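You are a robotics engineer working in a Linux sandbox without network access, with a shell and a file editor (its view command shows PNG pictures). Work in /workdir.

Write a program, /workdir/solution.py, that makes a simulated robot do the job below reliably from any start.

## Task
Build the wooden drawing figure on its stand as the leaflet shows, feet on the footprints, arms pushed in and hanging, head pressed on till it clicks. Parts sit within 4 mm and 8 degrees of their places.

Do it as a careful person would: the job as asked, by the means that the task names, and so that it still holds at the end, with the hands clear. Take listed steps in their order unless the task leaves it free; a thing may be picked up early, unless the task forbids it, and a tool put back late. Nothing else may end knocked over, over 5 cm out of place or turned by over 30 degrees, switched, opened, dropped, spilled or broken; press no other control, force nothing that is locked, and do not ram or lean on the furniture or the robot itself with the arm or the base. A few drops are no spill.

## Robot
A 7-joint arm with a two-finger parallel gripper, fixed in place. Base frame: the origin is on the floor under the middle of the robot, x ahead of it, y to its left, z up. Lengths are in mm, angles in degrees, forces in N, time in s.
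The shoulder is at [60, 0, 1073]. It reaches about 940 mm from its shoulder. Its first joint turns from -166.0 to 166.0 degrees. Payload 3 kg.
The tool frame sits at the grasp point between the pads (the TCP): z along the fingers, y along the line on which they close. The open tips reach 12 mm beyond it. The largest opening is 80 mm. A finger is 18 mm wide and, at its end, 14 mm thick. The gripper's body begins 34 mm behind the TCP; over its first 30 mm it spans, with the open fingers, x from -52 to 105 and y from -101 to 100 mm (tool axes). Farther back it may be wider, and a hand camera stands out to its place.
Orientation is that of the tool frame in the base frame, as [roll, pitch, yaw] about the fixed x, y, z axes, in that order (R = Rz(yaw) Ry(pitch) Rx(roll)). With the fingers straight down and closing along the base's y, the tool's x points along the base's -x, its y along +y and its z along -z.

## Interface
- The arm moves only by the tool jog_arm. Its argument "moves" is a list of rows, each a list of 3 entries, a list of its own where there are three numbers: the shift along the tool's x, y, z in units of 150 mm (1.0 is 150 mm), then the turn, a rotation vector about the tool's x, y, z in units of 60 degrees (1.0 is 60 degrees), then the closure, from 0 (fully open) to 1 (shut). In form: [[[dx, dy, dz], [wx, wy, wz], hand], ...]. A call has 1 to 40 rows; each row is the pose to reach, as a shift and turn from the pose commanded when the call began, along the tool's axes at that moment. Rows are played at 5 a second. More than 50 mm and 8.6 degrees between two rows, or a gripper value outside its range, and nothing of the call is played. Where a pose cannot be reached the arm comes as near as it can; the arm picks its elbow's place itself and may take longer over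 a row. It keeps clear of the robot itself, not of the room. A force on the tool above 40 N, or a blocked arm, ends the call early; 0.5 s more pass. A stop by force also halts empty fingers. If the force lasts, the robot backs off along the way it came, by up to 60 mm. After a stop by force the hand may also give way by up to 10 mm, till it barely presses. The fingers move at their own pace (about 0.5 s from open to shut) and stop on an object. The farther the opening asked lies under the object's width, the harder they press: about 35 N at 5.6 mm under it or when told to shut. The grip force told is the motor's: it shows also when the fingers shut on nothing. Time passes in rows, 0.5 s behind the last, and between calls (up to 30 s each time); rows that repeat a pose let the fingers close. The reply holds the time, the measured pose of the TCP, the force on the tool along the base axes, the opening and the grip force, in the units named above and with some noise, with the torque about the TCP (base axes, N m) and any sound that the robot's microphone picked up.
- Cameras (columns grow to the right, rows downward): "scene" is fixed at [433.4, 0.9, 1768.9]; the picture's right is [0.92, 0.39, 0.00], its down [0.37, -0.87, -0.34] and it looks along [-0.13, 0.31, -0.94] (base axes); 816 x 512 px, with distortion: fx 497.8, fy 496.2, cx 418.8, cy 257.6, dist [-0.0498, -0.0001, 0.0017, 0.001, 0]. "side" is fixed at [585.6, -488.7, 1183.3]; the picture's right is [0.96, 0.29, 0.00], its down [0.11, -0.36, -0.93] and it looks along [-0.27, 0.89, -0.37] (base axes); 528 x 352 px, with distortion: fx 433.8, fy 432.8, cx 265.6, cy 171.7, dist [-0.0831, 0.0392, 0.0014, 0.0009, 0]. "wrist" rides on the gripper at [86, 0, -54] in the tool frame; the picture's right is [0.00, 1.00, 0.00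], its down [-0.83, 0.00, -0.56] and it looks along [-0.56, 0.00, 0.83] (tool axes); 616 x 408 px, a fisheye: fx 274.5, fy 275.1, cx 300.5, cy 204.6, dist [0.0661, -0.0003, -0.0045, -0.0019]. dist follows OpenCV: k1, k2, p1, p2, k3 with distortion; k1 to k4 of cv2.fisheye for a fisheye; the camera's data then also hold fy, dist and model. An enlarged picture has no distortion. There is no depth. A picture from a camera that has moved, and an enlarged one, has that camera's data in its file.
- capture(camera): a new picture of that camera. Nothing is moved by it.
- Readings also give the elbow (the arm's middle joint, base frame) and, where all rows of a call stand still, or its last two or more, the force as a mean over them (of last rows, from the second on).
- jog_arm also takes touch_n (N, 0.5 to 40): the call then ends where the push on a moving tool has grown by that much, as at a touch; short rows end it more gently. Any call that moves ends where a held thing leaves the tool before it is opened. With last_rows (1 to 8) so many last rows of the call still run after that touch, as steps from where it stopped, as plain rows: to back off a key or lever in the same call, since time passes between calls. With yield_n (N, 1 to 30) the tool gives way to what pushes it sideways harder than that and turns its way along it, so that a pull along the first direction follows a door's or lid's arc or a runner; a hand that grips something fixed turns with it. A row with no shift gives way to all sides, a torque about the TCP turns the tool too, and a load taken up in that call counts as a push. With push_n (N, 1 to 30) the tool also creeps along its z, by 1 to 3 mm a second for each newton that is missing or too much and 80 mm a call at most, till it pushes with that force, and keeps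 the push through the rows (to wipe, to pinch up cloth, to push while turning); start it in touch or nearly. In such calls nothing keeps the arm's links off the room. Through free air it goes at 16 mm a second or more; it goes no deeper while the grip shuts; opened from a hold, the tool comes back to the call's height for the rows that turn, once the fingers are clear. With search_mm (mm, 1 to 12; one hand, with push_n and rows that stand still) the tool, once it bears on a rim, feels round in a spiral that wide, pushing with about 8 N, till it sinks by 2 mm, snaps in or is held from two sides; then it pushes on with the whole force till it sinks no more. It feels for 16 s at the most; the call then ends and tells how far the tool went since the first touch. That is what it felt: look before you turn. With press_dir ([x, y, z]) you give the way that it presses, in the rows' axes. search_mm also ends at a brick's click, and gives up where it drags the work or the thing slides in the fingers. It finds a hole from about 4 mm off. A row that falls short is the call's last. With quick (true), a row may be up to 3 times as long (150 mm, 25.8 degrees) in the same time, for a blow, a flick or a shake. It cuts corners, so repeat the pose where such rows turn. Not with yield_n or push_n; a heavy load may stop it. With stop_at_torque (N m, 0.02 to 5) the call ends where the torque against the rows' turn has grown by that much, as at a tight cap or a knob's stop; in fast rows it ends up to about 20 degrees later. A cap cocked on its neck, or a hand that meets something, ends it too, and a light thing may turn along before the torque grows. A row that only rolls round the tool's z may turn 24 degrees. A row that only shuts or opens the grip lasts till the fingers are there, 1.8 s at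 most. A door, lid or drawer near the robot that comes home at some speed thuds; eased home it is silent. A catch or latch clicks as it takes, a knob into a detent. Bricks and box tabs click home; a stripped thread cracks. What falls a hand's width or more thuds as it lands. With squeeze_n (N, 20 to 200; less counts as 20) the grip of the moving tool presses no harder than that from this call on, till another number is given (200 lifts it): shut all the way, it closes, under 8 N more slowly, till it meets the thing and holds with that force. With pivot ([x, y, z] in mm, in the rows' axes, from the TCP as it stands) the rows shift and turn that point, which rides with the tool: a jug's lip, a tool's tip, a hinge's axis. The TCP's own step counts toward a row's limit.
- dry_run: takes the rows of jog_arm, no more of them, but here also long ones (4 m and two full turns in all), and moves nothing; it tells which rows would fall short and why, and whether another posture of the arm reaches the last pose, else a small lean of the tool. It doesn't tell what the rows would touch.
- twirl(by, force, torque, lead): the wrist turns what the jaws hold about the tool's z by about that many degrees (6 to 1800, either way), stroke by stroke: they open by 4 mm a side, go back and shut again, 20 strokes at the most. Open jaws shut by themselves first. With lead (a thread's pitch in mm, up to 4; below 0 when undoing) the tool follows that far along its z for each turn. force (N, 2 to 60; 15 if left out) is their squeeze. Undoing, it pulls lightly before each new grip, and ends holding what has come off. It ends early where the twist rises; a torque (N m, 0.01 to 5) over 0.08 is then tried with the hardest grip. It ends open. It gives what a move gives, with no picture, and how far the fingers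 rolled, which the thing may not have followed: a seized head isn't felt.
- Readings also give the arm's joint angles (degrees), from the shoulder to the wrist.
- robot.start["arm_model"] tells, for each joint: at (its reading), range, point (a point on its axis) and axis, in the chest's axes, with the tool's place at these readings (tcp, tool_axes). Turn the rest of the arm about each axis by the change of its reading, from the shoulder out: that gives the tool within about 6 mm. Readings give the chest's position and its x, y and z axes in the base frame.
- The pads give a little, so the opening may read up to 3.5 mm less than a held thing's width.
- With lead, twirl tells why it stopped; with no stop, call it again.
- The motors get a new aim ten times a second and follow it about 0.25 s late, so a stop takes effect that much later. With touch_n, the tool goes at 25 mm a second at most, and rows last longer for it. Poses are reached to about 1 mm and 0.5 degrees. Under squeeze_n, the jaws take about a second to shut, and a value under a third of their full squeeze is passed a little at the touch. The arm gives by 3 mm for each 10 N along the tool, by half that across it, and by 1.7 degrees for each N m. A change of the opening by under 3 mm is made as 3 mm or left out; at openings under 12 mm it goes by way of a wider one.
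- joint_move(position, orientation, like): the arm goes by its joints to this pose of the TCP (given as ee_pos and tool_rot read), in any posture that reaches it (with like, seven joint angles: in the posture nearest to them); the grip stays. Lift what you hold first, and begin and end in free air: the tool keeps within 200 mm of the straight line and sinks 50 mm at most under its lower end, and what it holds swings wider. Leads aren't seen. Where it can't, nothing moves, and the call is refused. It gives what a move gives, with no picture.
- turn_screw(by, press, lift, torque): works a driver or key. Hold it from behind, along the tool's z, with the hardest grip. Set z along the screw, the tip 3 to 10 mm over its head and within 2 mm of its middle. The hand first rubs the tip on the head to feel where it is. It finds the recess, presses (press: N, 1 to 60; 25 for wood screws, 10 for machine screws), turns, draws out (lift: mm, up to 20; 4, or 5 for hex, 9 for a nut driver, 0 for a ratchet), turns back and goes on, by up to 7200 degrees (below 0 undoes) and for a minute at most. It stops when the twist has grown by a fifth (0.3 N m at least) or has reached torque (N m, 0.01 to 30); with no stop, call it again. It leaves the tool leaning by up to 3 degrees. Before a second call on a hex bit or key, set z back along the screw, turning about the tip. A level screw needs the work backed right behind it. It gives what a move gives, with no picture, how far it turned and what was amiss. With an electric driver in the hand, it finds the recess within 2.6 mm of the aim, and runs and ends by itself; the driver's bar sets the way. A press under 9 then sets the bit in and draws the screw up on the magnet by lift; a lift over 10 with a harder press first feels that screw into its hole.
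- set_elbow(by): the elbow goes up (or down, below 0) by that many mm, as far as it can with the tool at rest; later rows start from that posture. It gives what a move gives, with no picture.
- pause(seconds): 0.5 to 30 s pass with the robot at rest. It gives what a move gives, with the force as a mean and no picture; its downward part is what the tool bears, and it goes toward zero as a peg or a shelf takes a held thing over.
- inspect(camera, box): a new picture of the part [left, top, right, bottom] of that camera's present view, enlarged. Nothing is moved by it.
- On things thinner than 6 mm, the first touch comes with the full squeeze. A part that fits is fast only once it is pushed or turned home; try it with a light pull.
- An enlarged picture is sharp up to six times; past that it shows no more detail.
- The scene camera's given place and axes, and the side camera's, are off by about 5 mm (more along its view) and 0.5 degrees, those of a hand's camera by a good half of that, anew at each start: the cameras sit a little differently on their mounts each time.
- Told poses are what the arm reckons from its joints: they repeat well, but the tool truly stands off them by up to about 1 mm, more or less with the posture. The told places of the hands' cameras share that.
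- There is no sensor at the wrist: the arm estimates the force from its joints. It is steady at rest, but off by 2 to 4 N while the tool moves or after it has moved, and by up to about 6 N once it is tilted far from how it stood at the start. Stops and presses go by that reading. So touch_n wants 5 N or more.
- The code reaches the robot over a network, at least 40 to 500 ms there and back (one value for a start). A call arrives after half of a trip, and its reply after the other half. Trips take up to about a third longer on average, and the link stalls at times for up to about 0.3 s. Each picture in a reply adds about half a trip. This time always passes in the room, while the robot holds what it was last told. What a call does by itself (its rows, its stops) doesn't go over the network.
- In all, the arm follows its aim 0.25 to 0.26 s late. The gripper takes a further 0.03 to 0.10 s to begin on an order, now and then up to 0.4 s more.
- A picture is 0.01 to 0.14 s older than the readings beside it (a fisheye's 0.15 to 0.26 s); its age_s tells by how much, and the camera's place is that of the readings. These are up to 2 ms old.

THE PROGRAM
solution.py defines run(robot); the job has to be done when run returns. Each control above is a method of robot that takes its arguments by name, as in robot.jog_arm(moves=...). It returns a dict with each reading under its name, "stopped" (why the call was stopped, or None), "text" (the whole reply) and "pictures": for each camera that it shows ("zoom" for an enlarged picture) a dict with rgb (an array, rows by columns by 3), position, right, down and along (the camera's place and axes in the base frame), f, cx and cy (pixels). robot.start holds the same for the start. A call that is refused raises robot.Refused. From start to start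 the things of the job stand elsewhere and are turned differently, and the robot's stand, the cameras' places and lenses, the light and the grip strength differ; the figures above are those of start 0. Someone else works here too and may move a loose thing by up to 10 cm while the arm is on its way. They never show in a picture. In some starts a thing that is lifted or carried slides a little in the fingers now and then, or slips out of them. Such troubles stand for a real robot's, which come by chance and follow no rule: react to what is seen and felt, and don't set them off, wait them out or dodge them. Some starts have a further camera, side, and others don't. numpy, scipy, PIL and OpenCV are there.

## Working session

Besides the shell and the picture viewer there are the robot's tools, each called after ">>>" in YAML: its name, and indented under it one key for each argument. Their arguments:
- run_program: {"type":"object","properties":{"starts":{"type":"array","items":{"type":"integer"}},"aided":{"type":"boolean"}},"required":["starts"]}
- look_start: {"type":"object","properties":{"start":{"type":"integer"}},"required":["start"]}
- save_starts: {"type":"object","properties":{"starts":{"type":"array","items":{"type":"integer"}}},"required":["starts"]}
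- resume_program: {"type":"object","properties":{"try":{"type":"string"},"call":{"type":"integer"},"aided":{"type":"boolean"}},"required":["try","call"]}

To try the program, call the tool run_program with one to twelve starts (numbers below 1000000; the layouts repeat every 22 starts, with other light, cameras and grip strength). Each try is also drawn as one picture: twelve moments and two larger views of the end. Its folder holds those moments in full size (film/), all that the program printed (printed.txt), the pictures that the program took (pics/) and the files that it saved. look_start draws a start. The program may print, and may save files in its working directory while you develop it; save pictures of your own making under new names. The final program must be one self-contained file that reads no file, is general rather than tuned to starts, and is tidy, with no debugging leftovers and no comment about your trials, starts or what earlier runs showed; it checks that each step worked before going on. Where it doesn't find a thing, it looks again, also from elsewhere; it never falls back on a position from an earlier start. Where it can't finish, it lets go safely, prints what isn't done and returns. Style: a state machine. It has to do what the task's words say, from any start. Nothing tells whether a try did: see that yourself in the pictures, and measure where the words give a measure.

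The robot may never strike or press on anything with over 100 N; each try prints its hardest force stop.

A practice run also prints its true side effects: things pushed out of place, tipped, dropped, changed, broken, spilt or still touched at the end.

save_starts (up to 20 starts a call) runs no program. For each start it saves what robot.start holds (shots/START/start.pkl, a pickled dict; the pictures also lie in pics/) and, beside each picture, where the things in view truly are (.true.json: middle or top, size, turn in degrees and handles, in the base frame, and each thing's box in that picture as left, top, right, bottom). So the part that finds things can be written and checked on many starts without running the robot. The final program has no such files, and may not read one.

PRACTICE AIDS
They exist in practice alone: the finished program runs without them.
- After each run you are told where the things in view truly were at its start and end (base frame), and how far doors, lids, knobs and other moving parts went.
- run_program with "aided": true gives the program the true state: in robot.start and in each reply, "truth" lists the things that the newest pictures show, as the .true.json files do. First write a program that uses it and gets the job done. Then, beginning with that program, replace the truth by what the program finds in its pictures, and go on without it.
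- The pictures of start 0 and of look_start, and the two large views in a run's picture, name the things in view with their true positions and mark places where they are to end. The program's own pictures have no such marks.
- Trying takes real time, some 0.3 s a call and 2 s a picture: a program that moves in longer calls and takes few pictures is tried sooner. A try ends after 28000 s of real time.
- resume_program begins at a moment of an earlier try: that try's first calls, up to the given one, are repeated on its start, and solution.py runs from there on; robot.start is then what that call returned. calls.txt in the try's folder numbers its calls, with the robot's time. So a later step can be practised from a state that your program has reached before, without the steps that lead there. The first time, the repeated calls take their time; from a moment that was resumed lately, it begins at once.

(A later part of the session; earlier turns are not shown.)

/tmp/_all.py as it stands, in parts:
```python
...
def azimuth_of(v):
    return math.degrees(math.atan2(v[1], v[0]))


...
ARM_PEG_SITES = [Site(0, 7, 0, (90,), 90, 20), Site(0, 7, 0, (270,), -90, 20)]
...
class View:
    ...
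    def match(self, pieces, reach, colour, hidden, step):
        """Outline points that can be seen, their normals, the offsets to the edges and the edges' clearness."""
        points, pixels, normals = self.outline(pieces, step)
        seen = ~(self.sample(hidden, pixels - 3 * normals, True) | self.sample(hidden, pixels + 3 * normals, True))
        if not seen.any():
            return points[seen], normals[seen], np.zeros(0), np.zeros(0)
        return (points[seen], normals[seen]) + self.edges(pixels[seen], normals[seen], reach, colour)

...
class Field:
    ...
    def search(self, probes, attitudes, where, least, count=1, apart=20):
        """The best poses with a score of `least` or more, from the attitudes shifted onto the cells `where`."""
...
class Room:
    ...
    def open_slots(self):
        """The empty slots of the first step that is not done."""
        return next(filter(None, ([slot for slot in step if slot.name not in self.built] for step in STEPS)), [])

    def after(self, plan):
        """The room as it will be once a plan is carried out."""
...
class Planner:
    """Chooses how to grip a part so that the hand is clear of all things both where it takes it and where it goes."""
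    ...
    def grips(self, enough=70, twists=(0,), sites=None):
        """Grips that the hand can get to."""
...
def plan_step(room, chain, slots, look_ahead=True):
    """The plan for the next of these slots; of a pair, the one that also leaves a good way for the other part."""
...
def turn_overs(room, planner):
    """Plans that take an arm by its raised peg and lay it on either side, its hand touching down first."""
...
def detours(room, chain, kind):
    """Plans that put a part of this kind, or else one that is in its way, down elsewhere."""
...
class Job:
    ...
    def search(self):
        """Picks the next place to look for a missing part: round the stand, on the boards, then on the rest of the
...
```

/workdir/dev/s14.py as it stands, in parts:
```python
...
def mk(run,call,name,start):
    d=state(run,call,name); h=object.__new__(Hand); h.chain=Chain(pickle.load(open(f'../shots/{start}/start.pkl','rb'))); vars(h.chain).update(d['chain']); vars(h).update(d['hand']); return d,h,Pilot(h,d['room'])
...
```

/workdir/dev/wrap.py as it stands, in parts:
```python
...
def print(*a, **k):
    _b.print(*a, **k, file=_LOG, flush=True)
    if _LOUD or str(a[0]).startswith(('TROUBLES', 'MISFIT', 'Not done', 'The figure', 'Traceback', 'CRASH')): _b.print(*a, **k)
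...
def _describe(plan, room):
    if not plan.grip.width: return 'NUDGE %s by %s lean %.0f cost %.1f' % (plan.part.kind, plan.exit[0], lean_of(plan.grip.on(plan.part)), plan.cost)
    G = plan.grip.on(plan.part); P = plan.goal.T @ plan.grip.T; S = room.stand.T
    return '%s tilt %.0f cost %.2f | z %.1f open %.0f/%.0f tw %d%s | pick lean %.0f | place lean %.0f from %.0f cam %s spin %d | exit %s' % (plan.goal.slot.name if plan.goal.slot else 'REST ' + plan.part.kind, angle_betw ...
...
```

```bash
cd /workdir; cat src/e_tell.py; sed -n 1,187p src/e_room.py
```

```text
# ---------------------------------------------------------------------------------------------------- measuring

FINE = (4, 2, 1, 0.5, 0.5)
WIDE = (12, 7, 4, 2, 1, 0.5)


def best_fit(fit_from, guess, other_guesses, rivals=(), enough=GOOD_SUPPORT):
    """The best fit from a guess and its rivals and, if that is poor, from other guesses; repeated while it gains."""
    fits = [fit_from(T, FINE) for T in [guess, *rivals]]
    if max(fit.support for fit in fits) < enough:
        fits += [fit_from(T, WIDE) for T in [guess, *rivals, *other_guesses]]
    fit = max(fits, key=lambda fit: fit.support * fit.seen ** 0.7 * (1.05 if fit is fits[0] else 1))
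    while (again := fit_from(fit.T, FINE)).support > fit.support + 0.03:
        fit = again
    return fit


def rolled(part):
    """The poses that an arm may be mistaken for: only its peg tells them apart."""
    return [part.T @ turn(Z, roll) for roll in (45, 90, 135, 180, -135, -90, -45)] if part.kind == "arm" else []


def reconcile(groups, room):
    """Takes out the arm's small errors: shifts each group of views till all agree on where the figure is."""
    names = [name for name, part in room.built.items() if part.kind != "arm"]
    pieces = [piece for name in names for piece in Thing(SLOTS[name].kind, room.drawn(name)).pieces]
    joint = fit_pose(sum(groups, []), pieces, np.eye(4), doubt(3, 0.3), FINE).T
    for group in groups:
        own = fit_pose(group, pieces, joint, doubt(1.5, 0.01), FINE).T
        for view in group:
            view.T = moved(view.T, (joint - own)[:3, 3])


def masks_of(views, things):
    """For each view, where the hand or one of these things is."""
    pieces = [piece for thing in things for piece in thing.pieces]
    return [view.covered | view.silhouette(pieces, 3) for view in views]


def measure_loose(views, room, part):
    """The fit of a loose part near where it was last seen."""
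    upright = part.T[2, 2] > 0.999
    weight = doubt((4, 4, 0.7 if len(views) > 1 else 0.05), (0.1, 0.1, 5) if upright else (0.5, 0.5, 5))
    hidden = hiding_masks(views, part, room.parts() + [room.hanger] * bool(room.hanger))

    def fit_from(T, reaches):
        fit = fit_pose(views, part.shape.pieces, T, weight, reaches, hidden=hidden)
        T = with_true_roll(views, room, Thing(part.kind, fit.T), hidden, 0.15)
        return fit if T is fit.T else fit_pose(views, part.shape.pieces, T, weight, FINE[1:], hidden=hidden)

    return best_fit(fit_from, part.T, [])


def measure_held(view, room, tool, part):
    """The fit of the part in the jaws, which may have slid, turned or rolled between the pads."""
    axis, pivot = part.T[:3, 2], apply(invert(part.T), tool[:3, 3]) * Z
    weight = doubt((1.5, 1, 1.5), (1, 3, 1), tool[:3, :3])
    weight[3:, 3:] = np.linalg.inv(np.linalg.inv(weight[3:, 3:]) + 6 ** 2 * np.outer(axis, axis))
    slid = [moved(turn(tool[:3, 1], angle, tool[:3, 3]) @ part.T @ shift(0, 0, along), -Z * drop)
            for angle in (0, 12, -12, 25, -25, 40, -40) for drop in (0, 9) for along in (0, 15, -15)]
    hidden = masks_of([view], room.parts())
    return best_fit(lambda T, reaches: fit_pose([view], part.shape.pieces, T, weight, (*reaches, 0.5), hidden=hidden,
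                                                step=3, pivot=pivot), part.T, slid[1:], rolled(part), SURE_SUPPORT)


def measure_built(views, room, slot, turning=True):
    """The fit of a built part, which may stand out of its seat or, if `turning`, be turned about its peg."""
    part = room.built[slot.name]
    free = slot.axis ** 2 * (turning and slot.kind not in ROUND)
    weight = doubt((3, 3, 3), (1 if slot.kind == "arm" else 0.1) + 10 * free, part.T[:3, :3])
    hidden = masks_of(views, [other for other in room.parts() + [room.hanger] if other and other is not part])
    turned = [part.T @ turn(slot.axis, a) for a in (15, -15, 30, -30, 50, -50, 75, -75)] if free.any() else []
    return best_fit(lambda T, reaches: fit_pose(views, part.shape.pieces, T, weight, reaches, hidden=hidden,
                                                pivot=np.zeros(3)), part.T, turned, [room.seat(slot)] * turning)


def measure_lean(view, room):
    """The fit of the chest, which gives way sideways as the figure leans."""
    chest, weight = room.built["chest block"], doubt((6, 6, 0.4), (0.3, 0.3, 1.5))
    hidden = masks_of([view], [part for part in room.parts() if part is not chest])
    return best_fit(lambda T, reaches: fit_pose([view], chest.shape.pieces, T, weight, reaches, hidden=hidden),
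                    chest.T, [moved(chest.T, by) for by in ring(Z, 6, 6)])


def measure_footprints(views, room):
    """The fit of the stand, by what shows of its footprints."""
    hidden, weight = masks_of(views, room.parts()), doubt((3, 3, 0.7), (0.01, 0.01, 0.05))
    return best_fit(lambda T, reaches: fit_pose(views, FOOTPRINTS, T, weight, reaches, cream, hidden), room.stand.T, [])


def find_figure(views, room):
    """The pose of the stand, with what is built on it, after it may have been moved; or None."""
    stand = find_stand(views, room.table_height, room.stand.T[:3, 3], 150)
    if not stand or not room.built:
        return stand and stand.T
    pieces = [apply(invert(room.stand.T), piece) for part in room.built.values() for piece in part.pieces]
    upright, weight = pose(stand.T[:3, 3], room.stand.T[:3, :3]), doubt((3, 3, 0.01), (0.001, 0.001, 10))
    upright[2, 3] = room.stand.T[2, 3]
    fit = best_fit(lambda T, reaches: fit_pose(views, pieces, T, weight, reaches), upright,
                   [upright @ turn(Z, yaw) for yaw in range(20, 360, 20)])
    if fit.support > LEAST_SUPPORT:
        return fit.T
    return stand.T if np.linalg.norm((stand.T - room.stand.T)[:2, 3]) > 4 else room.stand.T


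# ---------------------------------------------------------------------------------------------------- the room

def hand_boxes(gap, margin):
    """The hand as boxes (low and high corners in the tool frame), grown by `margin` safety margins.

    The fingers come first, then the body, the box at its back, the camera, the flange, its handle and its lead.
    """
    y = gap / 2
    finger = np.array([[-9, y, -8, 9, y + 14, 11.4, 2], [-10, y + 1, -21, 10, y + 21, -8, 2.5],
                       [-11, y + 1, -34, 11, y + 27, -21, 3]])
    boxes = np.vstack([finger, finger[:, [0, 4, 2, 3, 1, 5, 6]] * [1, -1, 1, 1, -1, 1, 1],
                       [[-21, -103, -102, 21, 103, -34, 5], [-32, -50, -102, 32, 50, -76, 5],
                        [-53, -18, -82, 0, 18, -39, 5], [0, -18, -102, 112, 18, -40, 5],
                        [-45, -45, -165, 45, 45, -100, 6], [-66, -72, -150, 0, 0, -106, 4],
                        [-8, 0, -128, 8, 103, -100, 4]]])
    return boxes[:, :3] - margin * boxes[:, 6:], boxes[:, 3:6] + margin * boxes[:, 6:]


def hand_pieces(gap, margin=1):
    corners = box((0, 0, 0), (1, 1, 1))
    return [low + corners * (high - low) for low, high in zip(*hand_boxes(gap, margin))]


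def share_in_sight(tools, points, gap, load=()):
    """For each tool pose, the share of the points that the hand camera sees past the hand and the load's pieces."""
    local = apply(np.linalg.inv(tools @ CAMERA), points)
    rays, flat = local / np.linalg.norm(local, axis=-1, keepdims=True), local[..., :2] / np.maximum(local[..., 2:], 5)
    seen = (np.abs(rays[..., 0]) < 0.75) & (np.abs(rays[..., 1]) < 0.6) & (rays[..., 2] > 0.5)
    for block in [*hand_pieces(gap, 0.5)[:7], *load]:
        cone = apply(invert(CAMERA), block)
        sides = ConvexHull(cone[:, :2] / np.maximum(cone[:, 2:], 5)).equations
        seen &= (flat @ sides[:, :2].T + sides[:, 2]).max(-1) > 0.02
    return seen.mean(1)


class Cloud:
    """Points on things, sorted into cells so that only those near the hand need be looked at."""

    def __init__(self, points, cell=12):
        _, first, self.cell_of = np.unique(points // cell, axis=0, return_index=True, return_inverse=True)
        self.points, self.span = points.T.astype(np.float32), 1.5 * cell
        self.samples = self.points[:, first]

    def from_hand(self, tools, gap, margin=1):
        """For each tool pose, how far the hand stays from the points (about, 30 at most; below 0 it hits one)."""
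        low, high = (corner.astype(np.float32).T[..., None] for corner in hand_boxes(gap, margin))
        middle, half = (low + high) / 2, (high - low) / 2

        def distances(tool, points):
            x, y, z = np.abs((tool[:3, :3].T @ (points - tool[:3, 3:]))[:, None] - middle) - half
            return np.maximum(np.maximum(x, y), z).min(0)

        nearest = []
        for tool in np.reshape(tools, (-1, 4, 4)).astype(np.float32):
            cells = np.flatnonzero(np.abs(self.samples - tool[:3, 3:]).max(0) < 230)
            rough = distances(tool, self.samples[:, cells])
            bound = rough.min(initial=30)
            if bound >= 0:
                near = np.zeros(self.samples.shape[1], bool)
                near[cells[rough < bound + self.span]] = True
                bound = distances(tool, self.points[:, near[self.cell_of.ravel()]]).min(initial=30)
            nearest.append(bound)
        return np.array(nearest, float)


class Room:
    """What is known of the table and the things on it.

    `shunned` lists tool poses at which a step went wrong. Plans may cut the safety margins by `slack`.
    """

    def __init__(self):
        self.table_height = NOMINAL_TABLE_HEIGHT
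        self.table = None
        self.stand = self.leaflet = self.hanger = None
        self.boards, self.loose, self.built = [], [], {}
        self.clutter = np.zeros((0, 3))
        self.shunned, self.slack = [], 0

    def fixtures(self):
        return [thing for thing in (self.stand, self.leaflet, self.hanger) if thing]

    def parts(self):
        return self.loose + list(self.built.values())

    def ground(self, points):
        """The height of what lies under each point: table, board or stand."""
        height = np.full(points.shape[:-1], float(self.table_height))
        for board in self.boards:
            within = np.all(np.abs(apply(invert(board.T), points)[..., :2]) < board.shape.high[:2] + 2, -1)
            height[within] = board.T[2, 3]
        if self.stand:
            within = np.linalg.norm(points[..., :2] - self.stand.T[:2, 3], axis=-1) < self.stand.shape.high[0] + 2
            height[within] = self.stand.T[2, 3]
        return height

    def headroom(self, points):
        """How far points are above the ground and before the wall; till the leaflet is seen, above all things."""
        if not self.leaflet:
            return points[..., 2] - self.table_height - TALLEST_THING
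        before_wall = self.leaflet.shape.high[1] - apply(invert(self.leaflet.T), points)[..., 1]
        return np.minimum(points[..., 2] - self.ground(points), before_wall)

    def obstacles(self, without=None):
        pins = [apply(board.T, BOARD_PINS) for board in self.boards
                if not self.hanger or np.linalg.norm(self.hanger.T[:3, 3] - board.T[:3, 3]) > 200]
        things = [thing.skin for thing in self.fixtures() + self.parts() if thing is not without]
        return np.vstack([self.clutter] + pins + things)

    def drawn(self, name):
        """A slot's pose as the leaflet shows it."""
        return self.stand.T @ SLOTS[name].T

    def seat(self, slot):
        """A slot's pose on its carriers as they were last seen."""
        T = self.drawn(slot.name)
        if not slot.carriers:
            return T
        if slot.kind == "arm":
            return self.built["chest block"].T @ invert(self.drawn("chest block")) @ T
        tips = [Z * self.built[name].shape.high[2] for name in slot.carriers]
        seen = np.array([apply(self.built[name].T, tip) for name, tip in zip(slot.carriers, tips)])
        drawn = np.array([apply(self.drawn(name), tip) for name, tip in zip(slot.carriers, tips)])
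        twist = azimuth_of((seen[-1] - seen[0]) @ T[:3, :3]) if len(tips) > 1 else 0
        return moved(T @ turn(Z, twist), np.mean(seen - drawn, 0))

    def misfit(self, slot):
        """How far a built part stands out of its seat, and how far it is turned about its peg where that matters."""
        local = invert(self.seat(slot)) @ self.built[slot.name].T
        return local[:3, 3] @ slot.axis, 0.0 if slot.kind in ROUND else rotation_vector(local[:3, :3]) @ slot.axis

    def sits_within(self, slot, most_out, most_spin):
        out, spin = self.misfit(slot)
        return out <= most_out and abs(spin) <= most_spin

    def open_slots(self):
        """The empty slots of the first step that is not done."""
        return next(filter(None, ([slot for slot in step if slot.name not in self.built] for step in STEPS)), [])

    def after(self, plan):
        """The room as it will be once a plan is carried out."""
        room, slot = copy.copy(self), plan.goal.slot
        room.loose = [other for other in self.loose if other is not plan.part]
        if slot:
            room.built = {**self.built, slot.name: Thing(slot.kind, self.seat(slot))}
        else:
            room.loose.append(Thing(plan.part.kind, plan.goal.T))
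        return room


class Clearance:
    """Tells how near the robot comes to the room's things, leaving one of them out; `slack` cuts the margins."""

    def __init__(self, room, chain, without=None, slack=0):
        self.room, self.chain, self.slack = room, chain, slack
        points = np.vstack([room.obstacles(without), np.zeros(3)])
        self.cloud, self.tree = Cloud(points), cKDTree(points)

    def of_hand(self, tools, gaps):
        """The hand's distance from things at these poses and openings; below 0 also in the ground or the wall."""
        tools = np.reshape(tools, (-1, 4, 4))
        gaps, distance = np.broadcast_to(gaps, len(tools)), np.zeros(len(tools))
        for gap in np.unique(gaps):
            rows = np.flatnonzero(gaps == gap)
            depth = self.room.headroom(apply(tools[rows], np.vstack(hand_pieces(gap)))).min(1)
            distance[rows] = np.where(depth < 0, depth, np.inf)
            rows = rows[depth > -5]
            distance[rows] = np.minimum(distance[rows], self.cloud.from_hand(tools[rows], gap))
        return distance + self.slack

    def of_load(self, poses, shape):
        """The distance from things of a carried part at these poses."""
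        points = apply(np.reshape(poses, (-1, 4, 4)), shape.skin[::3])
        return np.minimum(self.tree.query(points, distance_upper_bound=60)[0].min(1), 60) - 2

    def of_links(self, q):
        """The distance from things of the wrist and the forearm, taken as balls."""
        tools, joints, directions = self.chain.forward(q)
        elbow, wrist, hinge = joints[:, 3], joints[:, 4], directions[:, 5]
        balls = [(apply(tools, [[0, 0, z]])[:, 0], 55) for z in (-190, -245)]
        balls += [(wrist + side * hinge, 66) for side in (-65, 0, 65)]
        balls += [(wrist + share * (elbow - wrist), 95) for share in (0.25, 0.5, 0.75, 1)]
        gaps = [np.minimum(self.tree.query(centre, distance_upper_bound=radius + 30)[0], self.room.headroom(centre))
                - radius for centre, radius in balls]
        return np.min(gaps, 0) + 3 * self.slack
```

```bash
cd /workdir; cat dev/wrap.py | head -150; grep -h -i "lean" runs/053_start*/log.txt | head -30
```

```text
# ======================================================================== development only
import time as _time, pickle as _pickle, traceback as _tb, json as _json
import builtins as _b
_LOG = open('log.txt', 'w')
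def print(*a, **k):
    _b.print(*a, **k, file=_LOG, flush=True)
    if _LOUD or str(a[0]).startswith(('TROUBLES', 'MISFIT', 'Not done', 'The figure', 'Traceback', 'CRASH')): _b.print(*a, **k)
_LOUD = False
np.set_printoptions(precision=1, suppress=True, linewidth=200)
_S = dict(n=0, calls=0, truth=None, clock=0, t0=_time.time(), job=None, fits=[])
class _Robot:
    def __init__(s, r): s._r = r; s.start = r.start; s.Refused = r.Refused
    def __getattr__(s, name):
        f = getattr(s._r, name)
        def call(**a):
            try: rep = f(**a)
            except s.Refused as e:
                print('      REFUSED', name, e, {k: np.round(v) for k, v in a.items() if k != 'moves'}, 'from', np.round(_S['rep']['joint angles'])); raise
            _S['calls'] += 1; _S['clock'] = rep.get('clock', _S['clock'])
            if 'truth' in rep: _S['truth'] = rep['truth']
            if rep.get('heard'): print('      heard', rep['heard'], 'call', _S['calls'])
            if rep.get('stopped') and 'touch_n' not in a: print('      stopped', rep['stopped'], rep.get('contact_force'))
            if 'contact_force' in rep: _S['rep'] = rep; _S['F'] = rep['contact_force']
            if a.get('touch_n', 0) > 20: print('      push', a['touch_n'], rep['stopped'], rep['contact_force'], rep['ee_pos'])
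            return rep
        return call
def _patch(cls, name, after):
    f = getattr(cls, name) if isinstance(cls, type) else cls[name]
    def g(*a, **k):
        r = f(*a, **k); after(r, *a, **k); return r
    g.__name__ = name
    setattr(cls, name, g) if isinstance(cls, type) else cls.__setitem__(name, g)
def _tag(v, *a, **k): v.call = _S['calls']; v.at = a[0].at.copy(); v.gap = a[0].gap
_patch(Hand, 'photograph', _tag)
def _save(tag, views, pieces, fit):
    ims = []
    for v in views:
        im = np.clip(v.rgb[..., ::-1], 0, 255).astype(np.uint8).copy(); im[v.covered] //= 2
        for u in v.outline([apply(fit.T, p) for p in pieces], 9)[1]:
            cv2.circle(im, (int(u[0] * 16), int(u[1] * 16)), 20, (255, 0, 255), -1, cv2.LINE_AA, 4)
        ims.append(cv2.resize(im, (520, 520), interpolation=cv2.INTER_AREA))
    ims = ims[-6:]
    cv2.imwrite('f%04d_%s.jpg' % (_S['calls'], tag.replace(' ', '_')), np.hstack(ims), [cv2.IMWRITE_JPEG_QUALITY, 80])
def _d(T0, T1, R=np.eye(3), at=np.zeros(3)):
    return '%s %s' % ((apply(T1, at) - apply(T0, at)) @ R, rotation_vector(T1[:3, :3] @ T0[:3, :3].T) @ R)
def _ml(fit, views, room, part):
    print('    loose %-11s n%d sup %.2f/%d d %s' % (part.kind, len(views), fit.support, fit.seen, _d(part.T, fit.T, at=part.shape.middle)))
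    _save('loose ' + part.kind, views, part.shape.pieces, fit)
def _mh(fit, view, room, tool, part):
    print('    held  %-11s sup %.2f/%d d %s gap %.1f' % (part.kind, fit.support, fit.seen, _d(part.T, fit.T, tool[:3, :3], apply(invert(part.T), tool[:3, 3])), view.gap))
    _save('held ' + part.kind, [view], part.shape.pieces, fit)
def _mb(fit, views, room, slot, turning=True):
    D = room.drawn(slot.name)
    print('    built %-15s n%d sup %.2f/%d vs drawn %s' % (slot.name, len(views), fit.support, fit.seen, _d(D, fit.T, room.stand.T[:3, :3])))
    if not turning or slot.name == list(room.built)[-1] or fit.support < 0.5: _save('built ' + slot.name, views, SHAPES[slot.kind].pieces, fit)
def _mf(fit, views, room):
    print('    prints n%d sup %.2f/%d d %s' % (len(views), fit.support, fit.seen, _d(room.stand.T, fit.T))); _save('prints', views, FOOTPRINTS, fit)
for _n, _f in (('measure_loose', _ml), ('measure_held', _mh), ('measure_built', _mb), ('measure_footprints', _mf)): _patch(globals(), _n, _f)
_patch(globals(), 'fit_mount', lambda r, *a: print('    mount', r[0][:3, 3], rotation_vector(r[0][:3, :3]).round(2).tolist(), 'sup %.2f' % r[1].support, 'stand', r[1].T[:3, 3], round(azimuth_of(r[1].T[:3, 0]), 1)))
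_patch(globals(), 'find_parts', lambda r, *a: print('    parts', [(p.kind, p.middle.round().astype(int).tolist(), round(angle_between(p.T[:3, 2], Z))) for p in r[0]], 'strays', len(r[1])))
_patch(globals(), 'shows_strays', lambda r, *a: r and print('    strays seen'))
_patch(Job, 'press', lambda r, s, seated, force: print('    press %d -> h %.1f F %s gap %.1f' % (force, r, _S['rep']['contact_force'], s.hand.gap)))
_patch(Job, 'tool_at_joint', lambda r, s, by: abs(by @ s.plan.goal.out) < 0.01 and print('    hover err', ((lambda e: e - s.plan.goal.out * (e @ s.plan.goal.out))((s.hand.at - r)[:3, 3])).round(2).tolist(), 'hop', by))
def _lean(r, s):
    g = s.plan.goal; R = axes(Z, -g.out); tip = (apply(s.hand.carried().T, [27, 0, 0]) - apply(g.T, [11, 0, 0])) @ R
    print('  tip', tip, 'lean %.1f' % r, 'F', np.array(_S.get('F', [0, 0, 0])) @ R)
_patch(Job, 'lean', _lean)
_patch(globals(), 'measure_lean', lambda fit, view, room: (print('    leanfit %.2f/%d' % (fit.support, fit.seen), end=''), _save('lean', [view], SHAPES['chest block'].pieces, fit)))
_patch(Job, 'sights', lambda r, s, target, h, c: print('    sights h %.0f' % h, [((p - r[0])[:3, 3].round().astype(int).tolist(), round(float(share_in_sight(p[None], target, s.hand.gap, s.hand.load.pieces)[0]), 2)) for p in r[1]]))
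def _describe(plan, room):
    if not plan.grip.width: return 'NUDGE %s by %s lean %.0f cost %.1f' % (plan.part.kind, plan.exit[0], lean_of(plan.grip.on(plan.part)), plan.cost)
    G = plan.grip.on(plan.part); P = plan.goal.T @ plan.grip.T; S = room.stand.T
    return '%s tilt %.0f cost %.2f | z %.1f open %.0f/%.0f tw %d%s | pick lean %.0f | place lean %.0f from %.0f cam %s spin %d | exit %s' % (plan.goal.slot.name if plan.goal.slot else 'REST ' + plan.part.kind, angle_between(plan.part.T[:3, 2], Z), plan.cost, plan.grip.T[2, 3], plan.grip.width, plan.grip.opening, plan.grip.twist, ' over' * plan.grip.overhead, lean_of(G), lean_of(P), azimuth_of(-P[:3, 2] @ S[:3, :3]), 'up' if P[2, 0] > 0.05 else 'down' if P[2, 0] < -.05 else '-', plan.goal.spin, np.round(plan.exit[-1]) if len(plan.exit) else '')
def _dump(job, state):
    h = job.hand
    d = dict(room=job.room, plan=job.plan, zones=job.zones, way_back=job.way_back, at_figure=job.at_figure, clicked=job.clicked, counts=job.counts, state=state,
             hand={k: getattr(h, k) for k in ('closure', 'load', 'camera_offset', 'rested', 'mount', 'gains', 'at', 'q', 'gap')}, chain=vars(h.chain), lens={k: (v if k != 'rgb' else np.zeros(v.shape, bool)[:, :, :0]) for k, v in h.lens.items()})
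    def plain(o, memo={}):
        if isinstance(o, (Thing, Room, Plan, Grip, Goal, TableTop)):
            if id(o) not in seen: seen[id(o)] = r = {'__cls': type(o).__name__}; r.update({k: plain(v) for k, v in vars(o).items()})
            return seen[id(o)]
        if isinstance(o, Slot): return {'__slot': o.name}
        if isinstance(o, dict): return {k: plain(v) for k, v in o.items()}
        if isinstance(o, list): return [plain(v) for v in o]
        if isinstance(o, np.ndarray) and o.size > 20000 and o.dtype == float: return o.astype(np.float16)
        return o
    seen = {}
    import lzma
    open('s%04d_%s.xz' % (_S['calls'], state), 'wb').write(lzma.compress(_pickle.dumps(plain(d)), preset=0))
def _unplain(o, seen):
    if isinstance(o, dict):
        if '__slot' in o: return SLOTS[o['__slot']]
        if '__cls' in o:
            if id(o) not in seen:
                seen[id(o)] = r = object.__new__(globals()[o['__cls']]); vars(r).update({k: _unplain(v, seen) for k, v in o.items() if k != '__cls'})
            return seen[id(o)]
        return {k: _unplain(v, seen) for k, v in o.items()}
    if isinstance(o, list): return [_unplain(v, seen) for v in o]
    if isinstance(o, np.ndarray) and o.dtype == np.float16: return o.astype(float)
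    return o
def _undump(blob):
    import lzma
    return _unplain(_pickle.loads(lzma.decompress(blob)), {})
_RESUME = None
def run(robot):
    robot = _Robot(robot); first = 'find_stand'
    if _RESUME:
        import base64
        d = _undump(base64.b64decode(_RESUME[1])); _S['calls'] = _RESUME[0]
        job = object.__new__(Job); h = object.__new__(Hand); h.robot = robot; h.chain = object.__new__(Chain); vars(h.chain).update(d['chain']); h.lens = d['lens']; vars(h).update(d['hand']); h.stopped = None; h.heard = ''
        job.robot, job.hand, job.chain, job.room = robot, h, h.chain, d['room']; job.pilot = Pilot(h, job.room); job.counts = Counter(d['counts']); job.collisions = 0; job.replans = 0
        for k in ('plan', 'zones', 'way_back', 'at_figure'): setattr(job, k, d[k])
        first = d['state']; job.clicked = d.get('clicked', False); job.room.shunned = getattr(job.room, 'shunned', []); job.room.slack = getattr(job.room, 'slack', 0)
        if job.room.table and not hasattr(job.room.table, 'plain'): job.room.table.plain = job.room.table.inland
    else: job = Job(robot)
    state = getattr(job, first); troubles = []; plan = None
    while state:
        name = state.__name__
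        if job.plan is not plan and job.plan: plan = job.plan; print('  PLAN', _describe(plan, job.room))
        print('[%d|%.0fs|%.0f] %s' % (_S['calls'], _S['clock'], _time.time() - _S['t0'], name))
        if name in ('choose', 'approach', 'check', 'check_hold', 'align', 'recover', 'survey', 'set_on', 'push_in', 'press_head'): _dump(job, name)
        if _STOP and _STOP(job, name): break
        try: state = state()
        except Trouble as trouble:
            print('  TROUBLE %s: %s' % (name, trouble)); troubles.append('%d %s: %s' % (_S['calls'], name, str(trouble)[:60])); state = job.after_trouble(state, trouble)
        except Exception:
            print('CRASH', _tb.format_exc()[-900:]); break
    print('TROUBLES', troubles); print('MISFIT', {n: np.round(job.room.misfit(SLOTS[n]), 1).tolist() for n in job.room.built}); job.report()
_STOP = None
  PLAN left lower leg tilt 0 cost 0.00 | z 74.5 open 21/37 tw 0 | pick lean 0 | place lean 0 from 135 cam - spin 0 | exit [ 0.  0. 50.]
  PLAN left lower leg tilt 0 cost 0.00 | z 74.5 open 21/37 tw 0 | pick lean 0 | place lean 0 from 135 cam - spin 0 | exit [ 0.  0. 50.]
  PLAN right lower leg tilt 0 cost 0.00 | z 74.5 open 21/37 tw 0 | pick lean 0 | place lean 0 from 52 cam - spin 0 | exit [ 0.  0. 50.]
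  PLAN left thigh tilt 0 cost 0.00 | z 57.5 open 25/41 tw 0 | pick lean 0 | place lean 0 from 34 cam - spin 195 | exit [ 0.  0. 50.]
  PLAN right thigh tilt 0 cost 0.00 | z 57.5 open 25/41 tw 0 | pick lean 0 | place lean 0 from 34 cam - spin 195 | exit [ 0.  0. 50.]
  PLAN hip block tilt 0 cost 0.00 | z 52.5 open 7/23 tw 0 | pick lean 0 | place lean 0 from 34 cam - spin 180 | exit [ 0.  0. 50.]
  PLAN waist ball tilt 19 cost 0.05 | z 14.4 open 34/50 tw 0 | pick lean 9 | place lean 10 from -3 cam down spin 0 | exit [ 0.  0. 50.]
  PLAN chest block tilt 0 cost 1.64 | z 49.2 open 62/78 tw 0 | pick lean 20 | place lean 20 from 90 cam down spin 0 | exit [40.  0. 74.]
  PLAN chest block tilt 0 cost 2.12 | z 51.5 open 62/78 tw 0 | pick lean 20 | place lean 20 from 90 cam down spin 0 | exit [40.  0. 64.]
  PLAN REST head tilt 77 cost 5.70 | z 31.6 open 31/64 tw -30 | pick lean 23 | place lean 23 from 39 cam down spin 0 | exit [  0.  40. 154.]
  PLAN head tilt 77 cost 0.92 | z 35.8 open 31/47 tw 0 | pick lean 17 | place lean 60 from 101 cam down spin 105 | exit [ 0.  0. 50.]
  PLAN left arm tilt 97 cost 2.04 | z -44.0 open 16/32 tw 0 | pick lean 7 | place lean 46 from -72 cam up spin -45 | exit [ 0.  0. 50.]
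  PLAN left arm tilt 95 cost 2.24 | z -43.0 open 16/32 tw 0 | pick lean 15 | place lean 24 from -54 cam up spin -60 | exit [ 0.  0. 50.]
    leanfit 0.97/144  tip [-2.6 -0.5 -0.1] lean 0.3 F [-0.5  0.2 -1. ]
    leanfit 0.92/147  tip [ 4.9 -0.3 -0.2] lean 0.6 F [-0.8 -0.9 -0.7]
    leanfit 0.94/145  tip [10.4 -0.4 -0.4] lean 0.4 F [-1.  -0.9 -1.3]
    leanfit 0.92/145  tip [14.9 -0.1 -0. ] lean 0.2 F [ 0.4 -0.1 -0.9]
  PLAN left arm tilt 7 cost 1.84 | z -40.5 open 16/32 tw 0 | pick lean 52 | place lean 50 from -10 cam down spin 0 | exit 
  PLAN right arm tilt 87 cost 2.35 | z -77.4 open 14/30 tw 0 | pick lean 13 | place lean 44 from 117 cam up spin -60 | exit [  0.   0. 100.]
    leanfit 0.94/103  tip [-3.1 -0.3 -0.4] lean 0.2 F [-2.4  0.3  1.7]
    leanfit 0.98/101  tip [ 5.3 -0.2 -0.1] lean 2.7 F [-1.8  1.1  1.8]
    leanfit 0.99/101  tip [ 6.4 -0.3 -2.1] lean 3.1 F [-1.8  0.5  2.3]
    leanfit 0.95/101  tip [ 5.5 -0.5 -2.7] lean 2.0 F [-0.1 -0.   2.7]
    leanfit 0.95/103  tip [ 4.6 -0.3 -0.1] lean 0.3 F [0.1 0.2 1.1]
    leanfit 0.97/97  tip [11.2 -0.4 -0.2] lean 2.2 F [-1.6  1.   1.4]
    leanfit 0.95/98  tip [ 9.9 -0.  -0.6] lean 0.1 F [-0.6  0.3  1. ]
    leanfit 0.95/82  tip [15.5 -0.3 -0.6] lean 1.3 F [-1.8  1.6  0.4]
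  PLAN right arm tilt 7 cost 2.35 | z -52.2 open 14/30 tw 0 over | pick lean 58 | place lean 60 from 144 cam down spin 0 | exit 
  PLAN right lower leg tilt 0 cost 0.00 | z 74.5 open 21/37 tw 0 | pick lean 0 | place lean 0 from 79 cam - spin 0 | exit [ 0.  0. 50.]
  PLAN left lower leg tilt 0 cost 0.00 | z 74.5 open 21/37 tw 0 | pick lean 0 | place lean 0 from 46 cam - spin 0 | exit [ 0.  0. 50.]
```

```bash
cd /workdir; sed -n 1,125p src/a_head.py
```

```text
"""Builds the wooden drawing figure on its stand.

Things are found and measured by matching their known outlines to pictures of the hand camera. A state machine
then takes the parts in the leaflet's order: look, grip, measure the part in the hand, put it on, check it.
Lengths are in mm, angles in degrees, forces in N. A pose is a 4 x 4 matrix, in the base frame unless named otherwise.
"""
import copy
import math
from collections import Counter
from dataclasses import dataclass, replace
from itertools import islice, product, takewhile

import cv2
import numpy as np
from scipy import ndimage
from scipy.spatial import ConvexHull, cKDTree
from scipy.spatial.transform import Rotation

X, Y, Z = np.eye(3)


# ---------------------------------------------------------------------------------------------------- geometry

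def unit(v):
    return np.asarray(v, float) / np.linalg.norm(v)


def heading(azimuth):
    return np.array([math.cos(math.radians(azimuth)), math.sin(math.radians(azimuth)), 0.0])


def azimuth_of(v):
    return math.degrees(math.atan2(v[1], v[0]))


def angle_between(a, b):
    return math.degrees(math.acos(np.clip(unit(a) @ unit(b), -1, 1)))


def pose(p=(0, 0, 0), R=np.eye(3)):
    T = np.eye(4)
    T[:3, :3], T[:3, 3] = R, p
    return T


def shift(x=0.0, y=0.0, z=0.0):
    return pose((x, y, z))


def moved(T, by):
    T = np.array(T, float)
    T[..., :3, 3] += by
    return T


def turn(axis, degrees, about=(0, 0, 0)):
    R = Rotation.from_rotvec(np.multiply(axis, degrees), degrees=True).as_matrix()
    return pose(about - R @ about, R)


def axes(z, x):
    """The rotation with this z axis whose x axis is nearest to x."""
    z = unit(z)
    x = unit(x - z * (x @ z))
    return np.column_stack([x, np.cross(z, x), z])


def apply(T, points):
    """Points moved by a pose, or by each of several poses."""
    moved_points = np.asarray(points, float) @ np.swapaxes(T[..., :3, :3], -1, -2)
    return moved_points + (T[:3, 3] if T.ndim == 2 else T[:, None, :3, 3])


def invert(T):
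    return pose(-T[:3, :3].T @ T[:3, 3], T[:3, :3].T)


def rotation_vector(R):
    return Rotation.from_matrix(R).as_rotvec(degrees=True)


def backed(tools, distance):
    return tools @ shift(z=-distance)


def line(start, end, step=8):
    """The poses on a straight way, with the end's attitude."""
    way = (start - end)[:3, 3]
    return np.array([moved(end, way * share) for share in np.linspace(1, 0, int(np.linalg.norm(way) / step) + 2)])


def ring(axis, radius, count):
    """Shifts all round, square to an axis."""
    return [axes(axis, unit((1, 2, 3))) @ heading(360 * i / count) * radius for i in range(count)]


def grid(*ticks):
    return np.stack(np.meshgrid(*ticks, indexing="ij"), -1).reshape(-1, len(ticks))


def box(low, high):
    return grid(*zip(low, high)).astype(float)


def lathe(*rings, at=(0, 0, 0)):
    """Points of a convex turned body; a ring is (z, radius) or (z, half width along x, half width along y)."""
    a = np.linspace(0, 2 * np.pi, 40, endpoint=False)
    return np.vstack([np.column_stack([r[1] * np.cos(a), r[-1] * np.sin(a), np.full(len(a), r[0])])
                      for r in rings]) + at


def peg(root, tip):
    return lathe((root, 3.5), (tip - 1.7, 3.5), (tip, 2.35))


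class Shape:
    """A body made of convex pieces, in its own frame."""

    def __init__(self, *pieces, cell=3.0):
        self.pieces = pieces
        self.corners = np.vstack(pieces)
        self.low, self.high = self.corners.min(0), self.corners.max(0)
        self.middle = (self.low + self.high) / 2
        self.radius = np.linalg.norm(self.corners - self.middle, axis=1).max()
        self.faces = [ConvexHull(p, qhull_options="QJ").equations for p in pieces]
```

```bash
cd /workdir; cat > dev/s70.py <<'E'
import re,glob
for f in sorted(glob.glob('runs/0[45]*/log.txt')):
    L=open(f).read().split('\n'); cur=None; plan=''
    for l in L:
        if l.startswith('  PLAN'): plan=l
        if re.match(r'\[.*\] push_in',l): cur=[]; call=l.split('|')[0]; continue
        if cur is not None:
            m=re.search(r'leanfit ([\d.]+)/(\d+)\s+tip \[\s*(-?[\d.]+).*lean (-?[\d.]+)',l)
            if m: cur.append((float(m[3]),float(m[4]),int(m[2])))
            elif l.startswith('['):
                ups=[c for c in cur if c[0]<0]
                if len(ups)>1 or (cur and cur[-1][0]<13):
                    s=''
                    for t,le,n in cur: s+=(' | ' if t<0 else ' ')+('%.1f'%le if t<8 else '<%.1f>'%le)
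                    print(f[5:16],call,re.search(r'cost [\d.]+',plan)[0],re.search(r'spin -?\d+',plan)[0],'n',cur[0][2],s)
                cur=None
E
python dev/s70.py | cut -c1-420
```

```text
043_start29 [707 cost 9.58 spin -90 n 139  | 0.0 3.2 4.8 3.7 3.4 3.6 3.3 3.4 3.9 3.4 2.9 3.5 | 0.8 3.1 3.4 4.1 2.5 1.1 <5.5> <7.9> <7.8> <4.0> <1.9> <7.6> <9.4> <9.8> <7.5> <3.1> <0.8>
047_start33 [760 cost 13.04 spin -60 n 71  | -3.0 1.0 0.7 1.0 0.5 1.6 1.6 0.7 -6.4
058_start16 [1124 cost 7.72 spin -90 n 41  | 1.1 4.8 5.1 4.7 5.5 4.7 4.8 4.8 4.5 4.3 3.7 4.8 | 1.0 5.0 5.2 4.9 4.8 4.5 5.1 5.6 4.4 4.9 3.9 5.2 | 0.5 4.0 4.3 3.4 4.1 4.4 4.4 4.7 3.3 3.6 3.6 4.1 | 1.5 3.6 4.2 4.2 4.8 4.5 3.9 4.8 3.3 3.5 3.5 3.4 <8.0> <6.5> <7.0> <7.5> <7.5> <7.4> <8.1> <7.1> <7.1> <6.9> <6.8>
```

```bash
cd /workdir; cat dev/s14.py | head -40; grep -n "ARM_PEG_SITES" -B3 -A8 src/a_head.py; ls runs/058_start16/*.xz | tail -30; grep -n "PLAN\|TROUBLE" runs/058_start16/log.txt | cut -c1-220
```

```text
from t12 import *
def mk(run,call,name,start):
    d=state(run,call,name); h=object.__new__(Hand); h.chain=Chain(pickle.load(open(f'../shots/{start}/start.pkl','rb'))); vars(h.chain).update(d['chain']); vars(h).update(d['hand']); return d,h,Pilot(h,d['room'])
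if __name__=='__main__':
  for call in (719,803,924):
    d,h,P=mk('032_start8',call,'recover',8); plan=d['plan']; room=d['room']
    goal=moved(plan.goal.T@invert(h.load.T),plan.goal.out*plan.goal.standoff); cl=Clearance(room,h.chain)
    (q,),(ok,)=h.chain.solve(goal,[plan.q],ease=False,steps=20)
    print(call,'from',h.q.round(),h.at[:3,3].round(),'to',q.round(),goal[:3,3].round(),ok,'space',P.free_space(cl,np.array([h.at,goal]),np.array([h.q,q])))
    ends,q_ends=np.array([h.at,goal]),np.array([h.q,q]); low,high=np.sort(ends[:,2,3])
    for level in high+np.array([0,50,120,230,380]):
        raised=np.array([moved(T,Z*max(0,level-T[2,3])) for T in ends]); qr,ok=h.chain.solve(raised,q_ends,ease=False,steps=20)
        t,qq=P.leg(raised[0],qr[0],raised[1],qr[1])
        print('   ',level.round(),ok,'hand',cl.of_hand(t,h.gap).min().round(),'links',cl.of_links(qq).min().round(),'load',cl.of_load(t@h.load.T,h.load.shape).min().round(),'zmin',t[:,2,3].min().round(),'wall',room.headroom(t[:,:3,3]).min().round())
238-    "arm": [Site(-30, 17, 0.3), Site(-44, 16), Site(-55, 14.5), Site(-66, 13.5), Site(-76, 13.5, 0.15),
239-            Site(-88, 12.5, 0.5), Site(-100, 11, 1.2), Site(-118, 8, 3, (90, 270)), Site(-15, 16, 3)],
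240-}
241:ARM_PEG_SITES = [Site(0, 7, 0, (90,), 90, 20), Site(0, 7, 0, (270,), -90, 20)]
242-MOST_TWIST = {"arm": 45, "thigh": 45, "lower leg": 45, "head": 30}
243-
244-
245-@dataclass(eq=False)
246-class Slot:
247-    """A place in the figure: its pose on the stand, the slots whose pegs or holes take it, and the way in."""
248-    name: str
249-    kind: str
runs/058_start16/s1424_check_hold.xz
runs/058_start16/s1430_check.xz
runs/058_start16/s1449_choose.xz
runs/058_start16/s1449_survey.xz
runs/058_start16/s1473_approach.xz
runs/058_start16/s1473_choose.xz
runs/058_start16/s1489_check_hold.xz
runs/058_start16/s1491_recover.xz
runs/058_start16/s1493_check_hold.xz
runs/058_start16/s1496_align.xz
runs/058_start16/s1511_push_in.xz
runs/058_start16/s1531_check.xz
runs/058_start16/s1556_approach.xz
runs/058_start16/s1556_choose.xz
runs/058_start16/s1574_check.xz
runs/058_start16/s1601_approach.xz
runs/058_start16/s1601_choose.xz
runs/058_start16/s1621_check.xz
runs/058_start16/s1648_approach.xz
runs/058_start16/s1648_choose.xz
runs/058_start16/s1666_check.xz
runs/058_start16/s1693_approach.xz
runs/058_start16/s1693_choose.xz
runs/058_start16/s1705_recover.xz
runs/058_start16/s1707_choose.xz
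runs/058_start16/s1707_survey.xz
runs/058_start16/s1730_approach.xz
runs/058_start16/s1730_choose.xz
runs/058_start16/s1750_check.xz
runs/058_start16/s1765_choose.xz
2:  PLAN NUDGE arm by [ 54.6 -54.6   0. ] lean 49 cost -0.7
7:  TROUBLE reach_in: the fingers met something on the way to the arm
13:  PLAN NUDGE arm by [ 56.4 -56.4   0. ] lean 49 cost -0.5
18:  TROUBLE reach_in: the fingers met something on the way to the arm
24:  PLAN NUDGE arm by [77.  0.  0.] lean 18 cost 0.8
45:  PLAN REST arm tilt 96 cost 5.25 | z -92.0 open 12/35 tw 15 | pick lean 24 | place lean 24 from 33 cam down spin 0 | exit [-28. -28. 174.]
70:  PLAN right arm tilt 88 cost 7.72 | z -77.4 open 14/30 tw 0 | pick lean 12 | place lean 17 from 36 cam down spin -90 | exit [  0.   0. 110.]
165:  TROUBLE check: the right arm is not to be seen in its place
183:  PLAN REST arm tilt 86 cost 6.46 | z 0.0 open 7/23 tw 0 over | pick lean 43 | place lean 28 from 56 cam down spin 0 | exit [ 0.  0. 50.]
207:  PLAN right arm tilt 87 cost 1.98 | z -65.0 open 14/30 tw 0 | pick lean 7 | place lean 26 from 130 cam up spin -60 | exit [ 0.  0. 50.]
216:  TROUBLE check_hold: the arm sits otherwise in the jaws than planned
219:  PLAN right arm tilt 88 cost 2.66 | z -65.1 open 14/30 tw 0 | pick lean 7 | place lean 18 from -151 cam down spin -90 | exit 
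249:  PLAN right thigh tilt 0 cost 5.60 | z 43.0 open 26/42 tw 0 | pick lean 90 | place lean 90 from -155 cam up spin 0 | exit 
269:  PLAN right thigh tilt 0 cost 5.54 | z 28.0 open 24/40 tw 0 | pick lean 90 | place lean 90 from -156 cam up spin 0 | exit 
289:  PLAN right thigh tilt 0 cost 5.49 | z 28.0 open 24/40 tw 0 | pick lean 90 | place lean 90 from -175 cam up spin 0 | exit 
309:  PLAN right arm tilt 3 cost 2.38 | z -25.8 open 17/33 tw 0 | pick lean 43 | place lean 40 from -174 cam down spin 0 | exit 
312:  TROUBLE approach: the arm is not where it was
318:  PLAN right arm tilt 3 cost 2.58 | z -52.2 open 14/30 tw 0 | pick lean 63 | place lean 60 from 171 cam up spin 0 | exit 
338:TROUBLES ['884 reach_in: the fingers met something on the way to the arm', '920 reach_in: the fingers met something on the way to the arm', '1340 check: the right arm is not to be seen in its place', '1491 check_hold
```

```bash
cd /workdir/dev; cat t12.py | head -20; ls ../runs/058_start16/*choose.xz | head -12; cat > s71.py <<'E'
from s14 import *
import time
d,h,P=mk('058_start16',1089,'choose',16); room=d['room']; part=room.loose[0]
print(part.T.round(2), part.middle, room.stand.T[:3,3], azimuth_of(room.stand.T[:3,0]))
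slots=room.open_slots(); print([s.name for s in slots])
t=time.time()
pl=Planner(room,h.chain,part)
g=pl.grips(sites=ARM_PEG_SITES); print('peg grips',len(g))
for p in turn_overs(room,pl):
    st=plan_step(room.after(p),h.chain,slots,False); print(_describe(p,room)); print('   ->',st and _describe(st,room))
print(time.time()-t)
for i,p in enumerate(detours(room,h.chain,'arm')):
    st=plan_step(room.after(p),h.chain,slots,False); print(_describe(p,room), p.goal.T[:3,2].round(1)); print('   ->',st and _describe(st,room))
E
python s71.py
```

```text
from t6 import *
import os
def rooms():
    if os.path.exists('/tmp/rooms2.pkl'): return pickle.load(open('/tmp/rooms2.pkl','rb'))
    out={}
    for d in RUNS:
        n,V,room=setup(d); room.boards.sort(key=lambda b:apply(invert(room.leaflet.T),b.T[:3,3])[0])
        for b in room.boards:
            if b.T[:3,0]@room.leaflet.T[:3,0]<0: b.T=b.T@turn(Z,180)
        for z in (1,0):
            views=[V[k] for k in V if k.startswith('zone%d'%z)]; b=room.boards[z]; room.hanger=find_hanger(views,b) or room.hanger
            room.loose+=find_parts(views,room,b.T[:3,3],290,KIT)[0]
        for p in room.loose:
            if angle_between(p.T[:3,2],Z)<(13 if p.kind=='waist ball' else 5): p.T=pose(np.r_[p.T[:2,3],room.ground(p.T[None,:3,3])],axes(Z,p.T[:3,0]))
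            p.T=moved(p.T,-Z*np.min(p.corners[:,2]-room.ground(p.corners)))
        out[n]=room
    pickle.dump(out,open('/tmp/rooms2.pkl','wb')); return out
def describe(plan,room):
    G=plan.grip.on(plan.part); P=plan.goal.T@plan.grip.T; S=room.stand.T
    return '%-15s tilt %3.0f cost %5.2f | tcp z %5.1f lean %3.0f open %.0f/%.0f | pick lean %2.0f | place lean %2.0f from %4.0f cam %s spin %d | exit %s'%(plan.goal.slot.name if plan.goal.slot else 'REST '+plan.part.kind,angle_between(plan.part.T[:3,2],Z),plan.cost,plan.grip.T[2,3],angle_between(plan.grip.T[:3,2],-Z),plan.grip.width,plan.grip.opening,lean_of(G),lean_of(P),azimuth_of(-P[:3,2]@S[:3,:3]),'up' if P[2,0]>0.05 else 'down' if P[2,0]<-.05 else '-',plan.goal.spin,(np.round(plan.exit[-1]) if len(plan.exit) else '',plan.grip.twist,plan.grip.overhead))
../runs/058_start16/s0871_choose.xz
../runs/058_start16/s0887_choose.xz
../runs/058_start16/s0907_choose.xz
../runs/058_start16/s0923_choose.xz
../runs/058_start16/s0942_choose.xz
../runs/058_start16/s0995_choose.xz
../runs/058_start16/s1014_choose.xz
../runs/058_start16/s1067_choose.xz
../runs/058_start16/s1089_choose.xz
../runs/058_start16/s1378_choose.xz
../runs/058_start16/s1404_choose.xz
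../runs/058_start16/s1449_choose.xz
[[ -0.11   0.06  -0.99 588.59]
 [ -0.96   0.24   0.12 182.  ]
 [  0.24   0.97   0.04 761.04]
 [  0.     0.     0.     1.  ]] [647.87 167.18 760.8 ] [501.69 418.79 761.03] -39.32518545250608
['right arm']
peg grips 62Traceback (most recent call last):
  File "/workdir/dev/s71.py", line 10, in <module>
    st=plan_step(room.after(p),h.chain,slots,False); print(_describe(p,room)); print('   ->',st and _describe(st,room))
                                                           ^^^^^^^^^
NameError: name '_describe' is not defined. Did you mean: 'describe'?
```

```bash
cd /workdir/dev; sed -i 's/_describe/describe/g' s71.py; python s71.py | cut -c1-200
```

```text
[[ -0.11   0.06  -0.99 588.59]
 [ -0.96   0.24   0.12 182.  ]
 [  0.24   0.97   0.04 761.04]
 [  0.     0.     0.     1.  ]] [647.87 167.18 760.8 ] [501.69 418.79 761.03] -39.32518545250608
['right arm']
peg grips 62
REST arm        tilt  88 cost  2.27 | tcp z   0.0 lean  90 open 7/23 | pick lean 14 | place lean 13 from   36 cam down spin 0 | exit (array([ 0.,  0., 50.]), 0, False)
   -> right arm       tilt  84 cost  1.84 | tcp z -64.1 lean  70 open 14/30 | pick lean 14 | place lean 27 from  114 cam up spin -45 | exit (array([ 0.,  0., 50.]), 0, False)
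3.6793415546417236
REST arm        tilt  88 cost  3.03 | tcp z -66.0 lean  90 open 14/30 | pick lean  2 | place lean  2 from   33 cam - spin 0 | exit (array([ 0.,  0., 50.]), 0, False) [-1.   0.1  0. ]
   -> right arm       tilt  88 cost  7.72 | tcp z -77.4 lean 100 open 14/30 | pick lean 12 | place lean 17 from   36 cam down spin -90 | exit (array([  0.,   0., 140.]), 0, False)
REST arm        tilt  88 cost  3.03 | tcp z -44.0 lean  90 open 16/32 | pick lean  2 | place lean  2 from  -87 cam - spin 0 | exit (array([ 0.,  0., 50.]), 0, False) [0.6 0.8 0. ]
   -> right arm       tilt  88 cost  7.72 | tcp z -77.4 lean 100 open 14/30 | pick lean 12 | place lean 17 from   36 cam down spin -90 | exit (array([ 0.,  0., 50.]), 0, False)
REST arm        tilt  88 cost  3.03 | tcp z -44.0 lean  90 open 16/32 | pick lean  2 | place lean  2 from -177 cam - spin 0 | exit (array([ 0.,  0., 50.]), 0, False) [ 0.8 -0.6  0. ]
   -> right arm       tilt  88 cost  7.73 | tcp z -77.4 lean 100 open 14/30 | pick lean 12 | place lean 17 from   36 cam down spin -90 | exit (array([ 0.,  0., 50.]), 0, False)
```

```bash
cd /workdir; sed -n 1,30p runs/058_start16/log.txt | cut -c1-200; sed -n 880,886p runs/058_start16/calls.txt | cut -c1-300; grep -n "GROUND_GRACE\|NUDGE_" src/a_head.py; cat dev/s61.py
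```

```text
[871|0s|1] choose
  PLAN NUDGE arm by [ 54.6 -54.6   0. ] lean 49 cost -0.7
[871|0s|48] approach
    loose arm         n1 sup 0.93/116 d [-0.9  0.6 -0. ] [-0.3  0.4  0.1]
    loose arm         n2 sup 0.90/377 d [ 0.6  1.1 -1.7] [ 0.2  0.7 -0.2]
[881|1201s|70] reach_in
  TROUBLE reach_in: the fingers met something on the way to the arm
[884|1206s|73] recover
[887|1211s|77] choose
[887|1211s|77] survey
    parts [('arm', [774, 321, 756], 90)] strays 3
[907|1233s|96] choose
  PLAN NUDGE arm by [ 56.4 -56.4   0. ] lean 49 cost -0.5
[907|1233s|148] approach
    loose arm         n1 sup 0.83/117 d [-1.5  0.4 -0. ] [-0.2  0.4  0.1]
    loose arm         n2 sup 0.91/399 d [ 0.7  1.4 -2.2] [-0.9  0.4 -0.1]
[917|1279s|172] reach_in
  TROUBLE reach_in: the fingers met something on the way to the arm
[920|1284s|177] recover
[923|1288s|179] choose
[923|1288s|179] survey
    parts [('arm', [772, 329, 752], 90)] strays 3
[942|1312s|202] choose
  PLAN NUDGE arm by [77.  0.  0.] lean 18 cost 0.8
[942|1312s|254] approach
    loose arm         n1 sup 0.89/91 d [-0.2 -0.5 -0. ] [-0.4  0.3  0.1]
    loose arm         n2 sup 0.81/327 d [-0.   0.6 -1. ] [ 0.5 -0.6 -0.3]
[950|1354s|280] reach_in
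[953|1359s|282] nudge
[957|1368s|287] find_figure
880 1201.4 s pause
881 1201.6 s inspect
882 1202.6 s jog_arm
883 1204.7 s jog_arm
884 1206.3 s jog_arm
885 1207.5 s jog_arm
886 1209.6 s jog_arm
287:GROUND_GRACE = 0.7
289:NUDGE_GAP = 1
290:NUDGE_LENGTHS = (20, 45, 75, 110)
from s56 import *
cases=[tuple(map(int,l.split()[:2])) for f in ('/tmp/b0.txt','/tmp/b1.txt') for l in open(f) if 'STUCK' in l]
for n,k in cases[int(sys.argv[1])::2]:
    room,chain,p=case(n,k); print(n,k,where(room,p),flush=True); solve(room,chain,4)
```

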